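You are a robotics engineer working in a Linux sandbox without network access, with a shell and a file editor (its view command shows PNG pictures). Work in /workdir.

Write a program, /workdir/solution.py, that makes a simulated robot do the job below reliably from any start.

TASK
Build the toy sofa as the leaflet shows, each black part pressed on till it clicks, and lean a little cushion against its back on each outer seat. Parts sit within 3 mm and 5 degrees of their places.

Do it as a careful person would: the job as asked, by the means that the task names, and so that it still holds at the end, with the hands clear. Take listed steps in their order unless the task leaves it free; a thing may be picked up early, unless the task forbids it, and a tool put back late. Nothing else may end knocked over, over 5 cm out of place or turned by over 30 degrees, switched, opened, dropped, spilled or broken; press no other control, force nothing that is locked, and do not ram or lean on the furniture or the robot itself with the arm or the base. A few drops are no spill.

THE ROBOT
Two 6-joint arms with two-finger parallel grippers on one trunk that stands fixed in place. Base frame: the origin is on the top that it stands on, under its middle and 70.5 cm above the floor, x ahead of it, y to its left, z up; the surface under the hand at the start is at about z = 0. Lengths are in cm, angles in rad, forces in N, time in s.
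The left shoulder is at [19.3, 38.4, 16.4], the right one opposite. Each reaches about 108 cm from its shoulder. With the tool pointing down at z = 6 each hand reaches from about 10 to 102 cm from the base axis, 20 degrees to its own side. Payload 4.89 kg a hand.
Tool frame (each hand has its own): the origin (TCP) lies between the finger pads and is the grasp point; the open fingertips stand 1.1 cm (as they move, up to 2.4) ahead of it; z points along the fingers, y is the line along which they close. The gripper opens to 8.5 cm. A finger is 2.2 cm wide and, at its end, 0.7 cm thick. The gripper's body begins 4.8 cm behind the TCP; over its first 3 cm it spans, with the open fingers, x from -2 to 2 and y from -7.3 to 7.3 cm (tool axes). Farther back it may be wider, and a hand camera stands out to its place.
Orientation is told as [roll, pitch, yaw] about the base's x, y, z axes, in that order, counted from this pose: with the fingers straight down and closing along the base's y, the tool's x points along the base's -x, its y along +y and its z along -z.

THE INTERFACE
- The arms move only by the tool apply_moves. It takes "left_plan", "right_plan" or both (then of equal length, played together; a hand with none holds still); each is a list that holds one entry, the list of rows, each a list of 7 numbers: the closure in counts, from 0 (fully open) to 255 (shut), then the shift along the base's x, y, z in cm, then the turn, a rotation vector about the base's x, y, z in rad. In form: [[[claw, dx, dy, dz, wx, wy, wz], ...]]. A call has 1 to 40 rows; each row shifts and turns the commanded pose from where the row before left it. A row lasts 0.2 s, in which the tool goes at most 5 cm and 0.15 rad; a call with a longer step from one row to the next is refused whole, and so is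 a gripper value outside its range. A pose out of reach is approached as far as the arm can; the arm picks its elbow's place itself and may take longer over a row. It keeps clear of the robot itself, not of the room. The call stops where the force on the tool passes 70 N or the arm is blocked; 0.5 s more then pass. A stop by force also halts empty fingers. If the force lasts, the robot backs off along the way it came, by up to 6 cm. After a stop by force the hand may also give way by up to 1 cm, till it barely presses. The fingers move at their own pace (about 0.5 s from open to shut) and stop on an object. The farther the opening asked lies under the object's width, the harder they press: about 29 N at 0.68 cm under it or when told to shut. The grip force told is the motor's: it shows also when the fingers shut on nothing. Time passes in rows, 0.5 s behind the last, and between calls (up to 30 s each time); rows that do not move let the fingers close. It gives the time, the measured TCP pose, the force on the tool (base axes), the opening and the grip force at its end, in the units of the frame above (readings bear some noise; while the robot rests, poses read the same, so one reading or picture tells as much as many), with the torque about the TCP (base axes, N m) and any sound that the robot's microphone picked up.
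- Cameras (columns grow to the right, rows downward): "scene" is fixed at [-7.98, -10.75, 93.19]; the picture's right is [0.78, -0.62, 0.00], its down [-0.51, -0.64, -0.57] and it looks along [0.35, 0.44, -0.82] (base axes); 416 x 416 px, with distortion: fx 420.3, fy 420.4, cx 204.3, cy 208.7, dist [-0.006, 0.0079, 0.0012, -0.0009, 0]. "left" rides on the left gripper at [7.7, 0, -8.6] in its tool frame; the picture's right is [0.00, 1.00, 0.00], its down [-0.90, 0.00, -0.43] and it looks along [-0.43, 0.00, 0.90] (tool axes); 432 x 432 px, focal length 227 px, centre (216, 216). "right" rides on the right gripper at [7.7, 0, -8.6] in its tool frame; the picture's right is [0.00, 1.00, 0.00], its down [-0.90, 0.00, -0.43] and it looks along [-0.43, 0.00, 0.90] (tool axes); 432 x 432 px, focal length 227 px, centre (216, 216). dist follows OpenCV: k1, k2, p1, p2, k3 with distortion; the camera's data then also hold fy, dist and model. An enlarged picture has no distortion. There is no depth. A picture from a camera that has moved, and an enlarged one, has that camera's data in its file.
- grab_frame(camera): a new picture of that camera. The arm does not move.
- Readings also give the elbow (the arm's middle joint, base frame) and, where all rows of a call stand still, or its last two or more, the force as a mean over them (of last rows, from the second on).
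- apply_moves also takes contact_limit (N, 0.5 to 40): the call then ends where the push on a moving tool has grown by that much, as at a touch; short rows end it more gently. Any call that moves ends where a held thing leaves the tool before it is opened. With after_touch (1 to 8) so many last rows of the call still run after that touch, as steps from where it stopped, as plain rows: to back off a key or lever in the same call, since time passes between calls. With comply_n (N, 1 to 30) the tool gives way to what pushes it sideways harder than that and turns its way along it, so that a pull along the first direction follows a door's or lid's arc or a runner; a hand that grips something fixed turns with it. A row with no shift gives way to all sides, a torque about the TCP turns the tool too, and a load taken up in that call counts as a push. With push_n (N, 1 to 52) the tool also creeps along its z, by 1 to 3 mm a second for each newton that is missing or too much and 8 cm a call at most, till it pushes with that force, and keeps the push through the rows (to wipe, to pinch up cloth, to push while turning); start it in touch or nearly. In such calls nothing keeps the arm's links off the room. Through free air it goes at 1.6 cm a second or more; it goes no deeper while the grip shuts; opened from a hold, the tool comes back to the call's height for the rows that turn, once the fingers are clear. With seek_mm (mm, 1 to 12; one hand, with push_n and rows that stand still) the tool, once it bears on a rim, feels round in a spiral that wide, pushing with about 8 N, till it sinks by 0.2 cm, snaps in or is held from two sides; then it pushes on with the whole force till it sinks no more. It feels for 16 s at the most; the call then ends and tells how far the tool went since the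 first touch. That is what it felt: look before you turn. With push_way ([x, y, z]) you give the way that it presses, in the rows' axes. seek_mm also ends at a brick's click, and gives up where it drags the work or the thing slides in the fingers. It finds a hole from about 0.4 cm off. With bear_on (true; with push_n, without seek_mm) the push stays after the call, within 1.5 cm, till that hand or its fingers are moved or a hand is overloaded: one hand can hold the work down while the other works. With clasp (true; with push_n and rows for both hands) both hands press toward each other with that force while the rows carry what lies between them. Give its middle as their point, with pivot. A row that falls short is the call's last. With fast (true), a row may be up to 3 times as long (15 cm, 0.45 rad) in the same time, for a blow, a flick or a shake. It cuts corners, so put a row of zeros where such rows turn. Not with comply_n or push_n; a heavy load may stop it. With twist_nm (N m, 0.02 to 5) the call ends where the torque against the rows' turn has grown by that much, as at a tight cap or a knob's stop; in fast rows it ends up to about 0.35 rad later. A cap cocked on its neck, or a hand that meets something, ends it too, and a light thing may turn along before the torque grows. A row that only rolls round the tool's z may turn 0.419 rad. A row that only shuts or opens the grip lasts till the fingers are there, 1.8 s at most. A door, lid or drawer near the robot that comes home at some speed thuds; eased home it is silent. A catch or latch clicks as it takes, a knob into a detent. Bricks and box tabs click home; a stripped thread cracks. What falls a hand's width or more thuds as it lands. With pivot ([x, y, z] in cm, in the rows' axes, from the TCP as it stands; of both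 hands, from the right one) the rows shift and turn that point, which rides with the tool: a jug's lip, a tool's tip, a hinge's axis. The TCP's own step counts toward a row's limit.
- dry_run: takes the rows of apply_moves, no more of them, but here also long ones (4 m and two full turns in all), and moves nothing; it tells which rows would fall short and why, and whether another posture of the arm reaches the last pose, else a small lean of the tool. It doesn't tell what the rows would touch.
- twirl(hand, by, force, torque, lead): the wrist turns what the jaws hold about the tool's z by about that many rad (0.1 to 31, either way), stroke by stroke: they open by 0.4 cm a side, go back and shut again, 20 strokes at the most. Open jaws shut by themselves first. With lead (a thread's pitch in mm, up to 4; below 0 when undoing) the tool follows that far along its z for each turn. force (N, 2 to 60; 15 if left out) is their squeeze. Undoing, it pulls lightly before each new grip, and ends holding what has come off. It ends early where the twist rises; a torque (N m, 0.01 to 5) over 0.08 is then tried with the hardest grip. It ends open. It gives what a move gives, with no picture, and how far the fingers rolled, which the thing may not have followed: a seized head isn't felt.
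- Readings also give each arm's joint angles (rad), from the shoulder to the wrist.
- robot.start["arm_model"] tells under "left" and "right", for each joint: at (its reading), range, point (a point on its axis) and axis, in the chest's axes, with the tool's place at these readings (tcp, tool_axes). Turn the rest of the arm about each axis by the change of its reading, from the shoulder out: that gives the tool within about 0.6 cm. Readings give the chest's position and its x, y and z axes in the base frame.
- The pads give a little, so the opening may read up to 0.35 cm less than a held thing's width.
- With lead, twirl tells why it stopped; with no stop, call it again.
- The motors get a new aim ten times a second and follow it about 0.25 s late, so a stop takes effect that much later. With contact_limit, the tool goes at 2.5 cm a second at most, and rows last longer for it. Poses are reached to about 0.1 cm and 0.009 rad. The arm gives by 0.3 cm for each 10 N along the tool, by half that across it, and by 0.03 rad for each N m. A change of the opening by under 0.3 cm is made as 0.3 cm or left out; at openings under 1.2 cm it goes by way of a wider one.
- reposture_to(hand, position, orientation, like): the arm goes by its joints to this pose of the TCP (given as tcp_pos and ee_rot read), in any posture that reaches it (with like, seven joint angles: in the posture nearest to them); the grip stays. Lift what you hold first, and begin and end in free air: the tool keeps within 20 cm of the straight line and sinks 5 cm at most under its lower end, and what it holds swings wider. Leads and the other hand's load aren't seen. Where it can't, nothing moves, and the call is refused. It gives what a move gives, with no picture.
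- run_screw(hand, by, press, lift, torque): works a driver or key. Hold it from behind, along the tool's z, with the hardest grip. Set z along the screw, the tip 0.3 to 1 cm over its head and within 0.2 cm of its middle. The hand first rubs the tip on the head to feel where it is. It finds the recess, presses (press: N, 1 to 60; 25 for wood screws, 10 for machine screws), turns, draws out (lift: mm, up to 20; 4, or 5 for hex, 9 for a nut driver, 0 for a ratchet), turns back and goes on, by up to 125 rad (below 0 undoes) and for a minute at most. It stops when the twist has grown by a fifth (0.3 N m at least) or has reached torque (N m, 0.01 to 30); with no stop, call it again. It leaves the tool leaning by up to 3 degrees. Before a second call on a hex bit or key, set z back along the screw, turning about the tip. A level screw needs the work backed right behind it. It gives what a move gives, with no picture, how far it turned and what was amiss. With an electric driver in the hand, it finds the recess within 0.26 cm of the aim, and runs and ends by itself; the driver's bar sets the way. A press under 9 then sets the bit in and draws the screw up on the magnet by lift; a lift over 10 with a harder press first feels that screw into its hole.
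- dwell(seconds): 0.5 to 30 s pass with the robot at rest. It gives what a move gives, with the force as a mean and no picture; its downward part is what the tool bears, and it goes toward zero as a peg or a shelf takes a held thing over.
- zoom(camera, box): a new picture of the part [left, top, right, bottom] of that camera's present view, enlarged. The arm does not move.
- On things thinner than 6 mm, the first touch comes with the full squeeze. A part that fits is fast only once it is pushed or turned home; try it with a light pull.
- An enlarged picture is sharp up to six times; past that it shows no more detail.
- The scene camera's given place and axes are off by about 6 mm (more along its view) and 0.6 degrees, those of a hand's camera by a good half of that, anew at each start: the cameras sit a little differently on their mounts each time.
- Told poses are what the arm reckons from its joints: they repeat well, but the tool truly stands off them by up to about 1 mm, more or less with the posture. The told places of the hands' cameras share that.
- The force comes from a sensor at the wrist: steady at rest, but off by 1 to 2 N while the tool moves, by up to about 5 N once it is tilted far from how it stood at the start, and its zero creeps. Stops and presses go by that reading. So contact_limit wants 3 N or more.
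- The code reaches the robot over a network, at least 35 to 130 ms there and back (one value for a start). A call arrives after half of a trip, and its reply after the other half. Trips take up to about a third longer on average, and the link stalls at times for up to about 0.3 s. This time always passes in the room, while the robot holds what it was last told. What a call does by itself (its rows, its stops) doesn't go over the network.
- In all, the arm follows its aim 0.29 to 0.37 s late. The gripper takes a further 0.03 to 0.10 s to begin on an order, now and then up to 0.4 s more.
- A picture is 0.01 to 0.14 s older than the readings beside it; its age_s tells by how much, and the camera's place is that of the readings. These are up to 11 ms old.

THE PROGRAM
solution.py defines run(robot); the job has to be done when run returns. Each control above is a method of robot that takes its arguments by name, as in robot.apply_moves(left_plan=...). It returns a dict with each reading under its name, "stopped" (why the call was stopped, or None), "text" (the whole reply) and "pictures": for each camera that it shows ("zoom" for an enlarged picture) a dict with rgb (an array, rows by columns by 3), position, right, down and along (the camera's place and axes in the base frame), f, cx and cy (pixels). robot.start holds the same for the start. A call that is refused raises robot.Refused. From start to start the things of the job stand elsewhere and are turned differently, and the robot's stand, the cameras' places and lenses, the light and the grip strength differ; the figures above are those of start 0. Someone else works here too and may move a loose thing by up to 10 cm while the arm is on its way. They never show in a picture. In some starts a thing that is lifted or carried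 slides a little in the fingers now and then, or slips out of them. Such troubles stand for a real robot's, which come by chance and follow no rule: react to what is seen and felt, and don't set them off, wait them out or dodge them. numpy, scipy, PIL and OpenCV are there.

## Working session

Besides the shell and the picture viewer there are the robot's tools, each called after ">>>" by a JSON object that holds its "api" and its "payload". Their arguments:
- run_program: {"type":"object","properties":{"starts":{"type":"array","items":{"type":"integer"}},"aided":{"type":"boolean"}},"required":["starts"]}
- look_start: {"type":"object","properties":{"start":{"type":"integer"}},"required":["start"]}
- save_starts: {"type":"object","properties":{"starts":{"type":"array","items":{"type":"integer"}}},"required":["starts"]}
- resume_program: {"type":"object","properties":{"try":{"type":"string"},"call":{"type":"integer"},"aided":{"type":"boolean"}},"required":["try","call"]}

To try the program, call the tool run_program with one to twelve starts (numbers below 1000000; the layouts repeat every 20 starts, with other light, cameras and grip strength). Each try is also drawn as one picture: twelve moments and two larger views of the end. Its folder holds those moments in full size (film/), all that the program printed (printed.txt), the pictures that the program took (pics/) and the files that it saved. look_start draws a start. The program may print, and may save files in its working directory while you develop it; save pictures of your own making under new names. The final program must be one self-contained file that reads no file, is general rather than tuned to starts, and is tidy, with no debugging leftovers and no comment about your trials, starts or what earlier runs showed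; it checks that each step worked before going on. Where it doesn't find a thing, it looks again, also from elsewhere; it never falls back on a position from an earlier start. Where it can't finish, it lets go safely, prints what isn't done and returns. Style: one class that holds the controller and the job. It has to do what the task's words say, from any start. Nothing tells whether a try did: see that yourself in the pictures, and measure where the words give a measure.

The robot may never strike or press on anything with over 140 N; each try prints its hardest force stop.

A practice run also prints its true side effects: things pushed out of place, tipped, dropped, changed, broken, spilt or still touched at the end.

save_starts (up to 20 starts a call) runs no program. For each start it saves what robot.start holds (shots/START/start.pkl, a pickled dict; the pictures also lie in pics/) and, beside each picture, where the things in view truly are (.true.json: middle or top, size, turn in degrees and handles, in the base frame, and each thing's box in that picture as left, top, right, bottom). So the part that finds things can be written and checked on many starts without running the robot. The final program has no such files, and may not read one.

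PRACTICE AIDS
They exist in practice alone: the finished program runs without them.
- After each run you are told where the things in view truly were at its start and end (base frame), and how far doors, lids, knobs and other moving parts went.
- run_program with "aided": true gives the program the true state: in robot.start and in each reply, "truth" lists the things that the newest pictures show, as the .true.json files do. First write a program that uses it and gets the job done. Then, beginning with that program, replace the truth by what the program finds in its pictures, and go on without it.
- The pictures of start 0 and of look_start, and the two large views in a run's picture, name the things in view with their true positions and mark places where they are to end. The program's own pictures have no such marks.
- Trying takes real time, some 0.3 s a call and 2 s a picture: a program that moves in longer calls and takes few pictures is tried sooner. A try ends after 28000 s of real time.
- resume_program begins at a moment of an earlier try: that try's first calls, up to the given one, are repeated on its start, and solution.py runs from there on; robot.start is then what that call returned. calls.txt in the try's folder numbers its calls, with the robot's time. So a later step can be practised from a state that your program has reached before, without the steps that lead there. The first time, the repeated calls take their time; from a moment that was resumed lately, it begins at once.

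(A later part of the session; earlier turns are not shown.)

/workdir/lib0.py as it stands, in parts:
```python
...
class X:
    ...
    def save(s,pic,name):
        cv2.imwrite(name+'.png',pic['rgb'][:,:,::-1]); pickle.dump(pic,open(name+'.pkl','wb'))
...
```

```bash
cd /workdir && cat chk.py; head -20 end044.txt
```

```text
# end poses of run 033 (as told after the run) in the frame's axes
import numpy as np,re,sys
T=open(sys.argv[1]).read()
for blk in T.strip().split('\n'):
    n,rest=blk.split(':',1)
    it=[(m[0].strip(),np.array(eval(m[1])),float(m[2])) for m in re.findall(r'([a-z ]+) (\[[^\]]+\]) (-?[\d.]+)',rest)]
    _,f,a=it[0]; c,s=np.cos(np.radians(a)),np.sin(np.radians(a)); worst=wa=0; cush=[]
    for name,p,t in it[1:]:
        d=p-f; x,y=c*d[0]+s*d[1],-s*d[0]+c*d[1]
        want={'seat':[(-5.8,-.6,3.4),(0,-.6,3.4),(5.8,-.6,3.4)],'arm':[(-9.95,-1.1,4.7),(9.95,-1.1,4.7)],'back':[(0,3.5,6.1)],'roll':[(0,3.5,10.2)]}.get(name)
        da=abs((t-a+45)%90-45)
        if want: worst=max(worst,min(np.linalg.norm(np.array([x,y,p[2]])-w) for w in want)); wa=max(wa,da)
        else: cush.append((round(x,2),round(y,2),p[2],da))
    print(n,'black: worst %.1f mm, %.0f deg;'%(10*worst,wa),'cushions',[tuple(map(float,c)) for c in cush])
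120: frame [30.6,30.6,1.8] -157; cushion [25.7,27.0,6.7] -156; cushion [36.5,31.6,6.7] -156; seat [30.3,31.1,3.4] -66; seat [25.0,28.8,3.4] -157; seat [35.6,33.5,3.4] -156; arm [21.0,27.6,4.7] 23; arm [39.2,35.6,4.7] -157; back [32.0,27.4,6.1] -157; roll [32.0,27.4,10.2] -157
127: frame [32.1,42.6,1.8] 2; cushion [26.3,43.9,6.7] 1; cushion [37.8,44.2,6.7] 2; seat [32.1,42.0,3.4] -89; seat [26.3,41.9,3.4] -89; seat [37.9,42.2,3.4] 2; arm [42.1,41.8,4.7] -179; arm [22.2,41.3,4.7] 2; back [32.0,46.1,6.1] -179; roll [32.0,46.1,10.2] 1
112: frame [35.8,26.2,1.8] -10; cushion [41.8,26.7,6.7] -9; cushion [30.4,28.5,6.7] -9; seat [35.7,25.6,3.4] -99; seat [30.0,26.6,3.4] -99; seat [41.5,24.7,3.4] -9; arm [45.5,23.5,4.7] 171; arm [25.8,26.8,4.7] -9; back [36.4,29.7,6.1] 171; roll [36.4,29.7,10.2] -10
134: frame [34.3,42.3,1.8] 0; cushion [28.5,43.7,6.7] 0; cushion [40.0,43.7,6.7] 0; seat [28.4,41.8,3.4] 179; seat [40.0,41.7,3.4] 0; seat [34.2,41.7,3.4] -90; arm [24.3,41.3,4.7] 0; arm [44.2,41.2,4.7] 0; back [34.3,45.8,6.1] 0; roll [34.3,45.8,10.2] 180
117: frame [24.7,39.9,1.8] -73; cushion [27.7,34.8,6.7] -73; cushion [24.4,45.8,6.7] -73; seat [24.1,39.7,3.4] -163; seat [25.8,34.2,3.4] -164; seat [22.4,45.3,3.4] -163; arm [20.8,49.1,4.7] 107; arm [26.5,30.0,4.7] -73; back [28.0,40.9,6.1] 107; roll [28.0,40.9,10.2] -73
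140: frame [30.6,30.7,1.8] -157; cushion [25.8,27.1,6.7] -157; cushion [36.4,31.6,6.7] -157; seat [30.4,31.2,3.4] -67; seat [35.7,33.5,3.4] -66; seat [25.0,29.0,3.4] 114; arm [21.0,27.8,4.7] 24; arm [39.3,35.6,4.7] -157; back [32.0,27.5,6.1] -157; roll [32.0,27.5,10.2] -157
93: frame [34.8,5.8,1.8] 8; cushion [40.3,8.1,6.7] 9; cushion [28.9,6.4,6.7] 8; seat [34.9,5.2,3.4] 98; seat [40.6,6.0,3.4] 8; seat [29.1,4.4,3.4] 8; arm [44.8,6.2,4.7] -172; arm [25.1,3.3,4.7] 9; back [34.3,9.3,6.1] 8; roll [34.3,9.3,10.2] 8
95: frame [26.7,-4.2,1.8] -169; cushion [21.3,-6.7,6.7] -169; cushion [32.7,-4.6,6.7] -169; seat [26.6,-3.6,3.4] -79; seat [32.3,-2.6,3.4] -79; seat [20.9,-4.7,3.4] 11; arm [36.3,-1.3,4.7] 11; arm [16.8,-5.0,4.7] 10; back [27.4,-7.7,6.1] -169; roll [27.4,-7.7,10.2] -169
96: frame [29.6,1.8,1.8] 167; cushion [23.7,1.7,6.7] 167; cushion [34.8,-0.8,6.7] 167; seat [29.7,2.4,3.4] -103; seat [35.3,1.1,3.4] -103; seat [24.0,3.7,3.4] -13; arm [20.1,5.1,4.7] -12; arm [39.5,0.7,4.7] 167; back [28.8,-1.6,6.1] -13; roll [28.8,-1.6,10.2] -13
98: frame [36.2,5.5,1.8] 174; cushion [30.3,4.7,6.7] 174; cushion [41.8,3.5,6.7] 174; seat [36.3,6.1,3.4] 174; seat [42.0,5.5,3.4] -96; seat [30.5,6.7,3.4] -6; arm [26.4,7.6,4.7] 173; arm [46.2,5.5,4.7] 174; back [35.8,2.0,6.1] 174; roll [35.8,2.0,10.2] 174
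99: frame [32.7,-1.9,1.8] 20; cushion [37.5,1.5,6.7] 21; cushion [26.7,-2.6,6.7] 21; seat [32.9,-2.4,3.4] -70; seat [27.5,-4.4,3.4] -160; seat [38.3,-0.4,3.4] -160; arm [42.4,0.6,4.7] -160; arm [23.7,-6.4,4.7] 20; back [31.5,1.4,6.1] -159; roll [31.5,1.4,10.2] 20
101: frame [24.1,-1.1,1.8] -136; cushion [20.9,-6.2,6.7] -136; cushion [29.2,1.8,6.7] -136; seat [23.7,-0.7,3.4] 134; seat [19.5,-4.7,3.4] 135; seat [27.9,3.3,3.4] -136; arm [16.2,-7.3,4.7] 45; arm [30.5,6.6,4.7] -136; back [26.6,-3.6,6.1] -136; roll [26.6,-3.6,10.2] -135
```

```bash
cd /workdir && cat > end045.txt <<'EOF'
102: frame [30.0,2.2,1.8] 168; cushion [24.0,2.0,6.7] 168; cushion [35.3,-0.3,6.7] 168; seat [35.8,1.6,3.4] -12; seat [30.1,2.8,3.4] 78; seat [24.4,4.0,3.4] -12; arm [20.5,5.4,4.7] -12; arm [40.0,1.3,4.7] 169; back [29.3,-1.2,6.1] -12; roll [29.3,-1.2,10.2] -12
103: frame [30.8,-0.4,1.8] -90; cushion [32.2,5.3,6.7] -90; cushion [32.3,-6.2,6.7] -90; seat [30.2,-0.4,3.4] 91; seat [30.3,-6.2,3.4] -90; seat [30.2,5.4,3.4] 1; arm [29.7,9.5,4.7] 90; arm [29.8,-10.4,4.7] -89; back [34.3,-0.4,6.1] 90; roll [34.3,-0.4,10.2] 90
104: frame [37.0,-1.6,1.8] -151; cushion [32.7,-5.6,6.7] -151; cushion [42.7,0.0,6.7] -151; seat [36.7,-1.0,3.4] -61; seat [41.8,1.8,3.4] -61; seat [31.6,-3.9,3.4] 29; arm [45.1,4.2,4.7] 29; arm [27.8,-5.4,4.7] -151; back [38.7,-4.6,6.1] -151; roll [38.7,-4.6,10.2] 29
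105: frame [31.5,7.0,1.8] -102; cushion [34.1,12.4,6.7] -102; cushion [31.6,1.0,6.7] -102; seat [30.9,7.1,3.4] -12; seat [32.1,12.8,3.4] -102; seat [29.6,1.5,3.4] 78; arm [32.5,17.0,4.7] 77; arm [28.3,-2.5,4.7] 78; back [34.9,6.3,6.1] -102; roll [34.9,6.3,10.2] -102
106: frame [36.7,2.9,1.8] -35; cushion [42.2,0.8,6.7] -35; cushion [32.8,7.4,6.7] -35; seat [36.3,2.4,3.4] 145; seat [31.6,5.7,3.4] -35; seat [41.1,-1.0,3.4] -35; arm [44.2,-3.8,4.7] -36; arm [27.9,7.7,4.7] 145; back [38.7,5.7,6.1] -35; roll [38.7,5.7,10.2] -36
108: frame [27.5,0.3,1.8] -163; cushion [22.4,-2.7,6.7] -163; cushion [33.4,0.7,6.7] -163; seat [27.3,0.9,3.4] -72; seat [21.8,-0.8,3.4] 107; seat [32.8,2.6,3.4] -162; arm [36.6,4.3,4.7] -162; arm [17.6,-1.6,4.7] 17; back [28.5,-3.0,6.1] -163; roll [28.5,-3.0,10.2] 18
109: frame [31.9,6.0,1.8] 88; cushion [30.6,11.7,6.7] 88; cushion [30.3,0.3,6.7] 88; seat [32.5,6.0,3.4] 178; seat [32.3,0.2,3.4] -92; seat [32.7,11.8,3.4] 88; arm [32.6,-4.0,4.7] -92; arm [33.3,15.9,4.7] -92; back [28.4,6.1,6.1] -92; roll [28.4,6.1,10.2] -92
110: frame [26.4,2.9,1.8] -169; cushion [21.1,0.4,6.7] -169; cushion [32.4,2.5,6.7] -169; seat [26.3,3.5,3.4] -79; seat [20.6,2.4,3.4] 11; seat [32.0,4.6,3.4] 11; arm [16.4,2.1,4.7] 11; arm [36.0,5.8,4.7] 11; back [27.0,-0.6,6.1] -169; roll [27.0,-0.6,10.2] 11
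111: frame [35.2,2.5,1.8] -14; cushion [41.1,2.5,6.7] -14; cushion [30.0,5.3,6.7] -14; seat [35.1,2.0,3.4] 76; seat [40.7,0.6,3.4] -104; seat [29.4,3.4,3.4] -14; arm [44.6,-0.9,4.7] 166; arm [25.3,3.9,4.7] 166; back [36.1,5.9,6.1] -14; roll [36.1,5.9,10.2] -14
132: frame [35.3,26.0,1.8] -10; cushion [41.2,26.4,6.7] -10; cushion [29.8,28.4,6.7] -10; seat [35.2,25.4,3.4] -100; seat [29.5,26.4,3.4] -100; seat [40.9,24.4,3.4] -10; arm [44.9,23.1,4.7] 170; arm [25.3,26.6,4.7] -10; back [35.9,29.4,6.1] 170; roll [35.9,29.4,10.2] -10
137: frame [24.9,39.7,1.8] -73; cushion [28.0,34.6,6.7] -73; cushion [24.6,45.5,6.7] -73; seat [24.3,39.5,3.4] -163; seat [26.0,34.0,3.4] -163; seat [22.7,45.1,3.4] -164; arm [21.0,48.9,4.7] 107; arm [26.7,29.9,4.7] -73; back [28.3,40.7,6.1] 107; roll [28.3,40.7,10.2] -73
160: frame [30.8,30.3,1.8] -158; cushion [26.0,26.9,6.7] -158; cushion [36.6,31.2,6.7] -158; seat [30.6,30.9,3.4] 112; seat [36.0,33.1,3.4] -68; seat [25.2,28.7,3.4] 21; arm [39.6,35.1,4.7] -158; arm [21.1,27.7,4.7] 22; back [32.1,27.1,6.1] -158; roll [32.1,27.1,10.2] -159
EOF
python3 chk.py end045.txt; cmp solution.py final_v3.py && echo same; ls runs/045_start102 runs/045_start102/film; for d in runs/045_*; do echo "$d snaps: $(grep -ci snap $d/calls.txt) thuds: $(grep -ci thud $d/calls.txt)"; done; head -5 runs/045_start108/calls.txt; python3 -c "
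from PIL import Image
print(Image.open('runs/045_start102/film.png').size)"
```

```text
102 black: worst 1.0 mm, 1 deg; cushions [(5.83, 1.44, 6.7, 0.0), (-5.7, 1.34, 6.7, 0.0)]
103 black: worst 1.1 mm, 1 deg; cushions [(-5.7, 1.4, 6.7, 0.0), (5.8, 1.5, 6.7, 0.0)]
104 black: worst 0.8 mm, 0 deg; cushions [(5.7, 1.41, 6.7, 0.0), (-5.76, 1.36, 6.7, 0.0)]
105 black: worst 1.2 mm, 1 deg; cushions [(-5.82, 1.42, 6.7, 0.0), (5.85, 1.35, 6.7, 0.0)]
106 black: worst 0.9 mm, 1 deg; cushions [(5.71, 1.43, 6.7, 0.0), (-5.78, 1.45, 6.7, 0.0)]
108 black: worst 1.0 mm, 1 deg; cushions [(5.75, 1.38, 6.7, 0.0), (-5.76, 1.34, 6.7, 0.0)]
109 black: worst 0.5 mm, 0 deg; cushions [(5.65, 1.5, 6.7, 0.0), (-5.75, 1.4, 6.7, 0.0)]
110 black: worst 0.9 mm, 0 deg; cushions [(5.68, 1.44, 6.7, 0.0), (-5.81, 1.54, 6.7, 0.0)]
111 black: worst 0.9 mm, 0 deg; cushions [(5.72, 1.43, 6.7, 0.0), (-5.72, 1.46, 6.7, 0.0)]
132 black: worst 0.9 mm, 0 deg; cushions [(5.74, 1.42, 6.7, 0.0), (-5.83, 1.41, 6.7, 0.0)]
137 black: worst 0.8 mm, 1 deg; cushions [(5.78, 1.47, 6.7, 0.0), (-5.63, 1.41, 6.7, 0.0)]
160 black: worst 1.2 mm, 1 deg; cushions [(5.72, 1.35, 6.7, 0.0), (-5.71, 1.34, 6.7, 0.0)]
same
runs/045_start102:
calls.txt
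film
film.png
pics
printed.txt
solution.py

runs/045_start102/film:
00_0s.png
01_30s.png
02_63s.png
03_96s.png
04_153s.png
05_193s.png
06_233s.png
07_290s.png
08_361s.png
09_453s.png
10_564s.png
11_665s.png
runs/045_start102 snaps: 0 thuds: 0
runs/045_start103 snaps: 0 thuds: 0
runs/045_start104 snaps: 0 thuds: 0
runs/045_start105 snaps: 0 thuds: 0
runs/045_start106 snaps: 0 thuds: 0
runs/045_start108 snaps: 0 thuds: 0
runs/045_start109 snaps: 0 thuds: 0
runs/045_start110 snaps: 0 thuds: 0
runs/045_start111 snaps: 0 thuds: 0
runs/045_start132 snaps: 0 thuds: 0
runs/045_start137 snaps: 0 thuds: 0
runs/045_start160 snaps: 0 thuds: 0
1 1.3 s apply_moves
2 2.7 s apply_moves
3 2.9 s dry_run
4 5.9 s apply_moves
5 5.9 s grab_frame
(1280, 1000)
```

View /workdir/runs/045_start108/film.png

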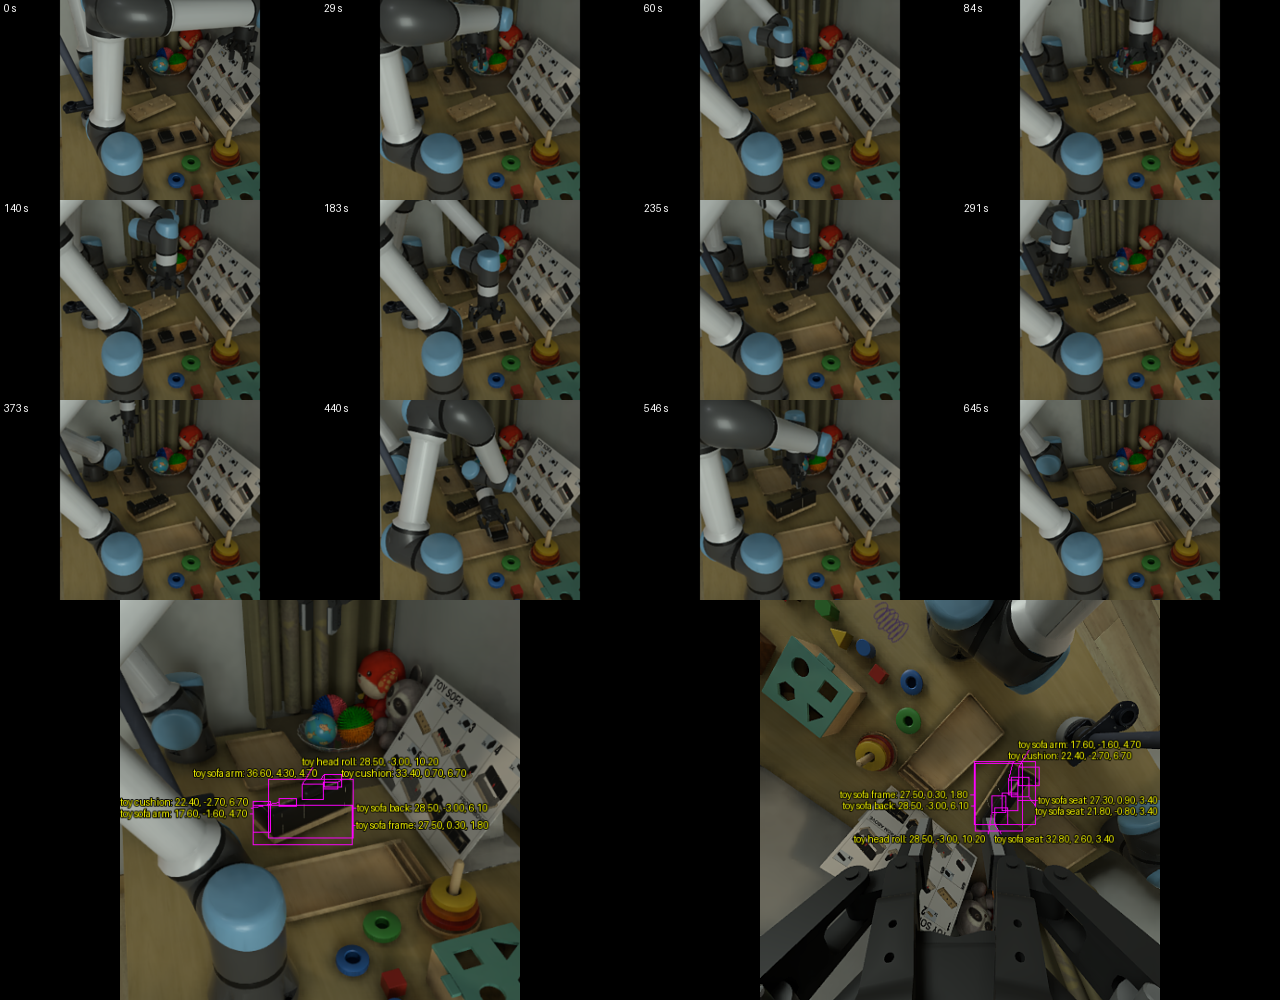

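```bash
cd /workdir && python3 - <<'EOF'
import glob
from PIL import Image, ImageDraw
ds=sorted(glob.glob('runs/045_*'))
W=360
im=Image.new('RGB',(4*W,3*W))
for k,d in enumerate(ds):
    p=sorted(f for f in glob.glob(d+'/pics/*.png') if 'zoom' in f)[-1]
    a=Image.open(p).convert('RGB').resize((W,W))
    ImageDraw.Draw(a).text((4,4),d[9:],fill=(255,255,0))
    im.paste(a,((k%4)*W,(k//4)*W))
im.save('v/ends045.png')
EOF
```

```text
(no output)
```

View /workdir/v/ends045.png

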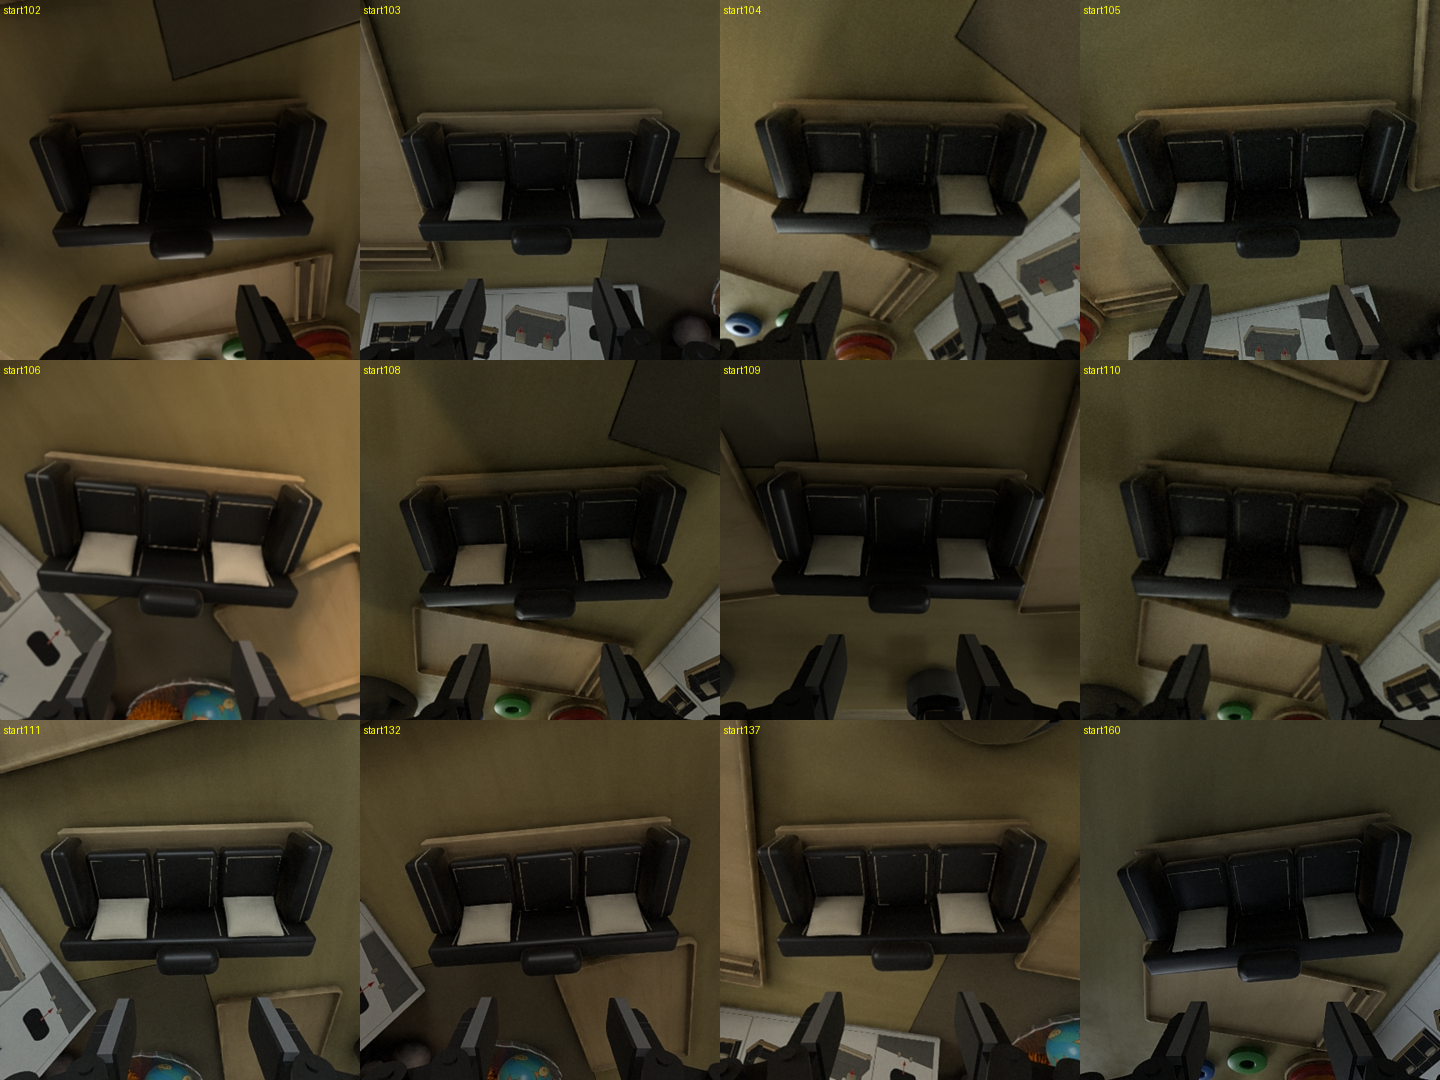

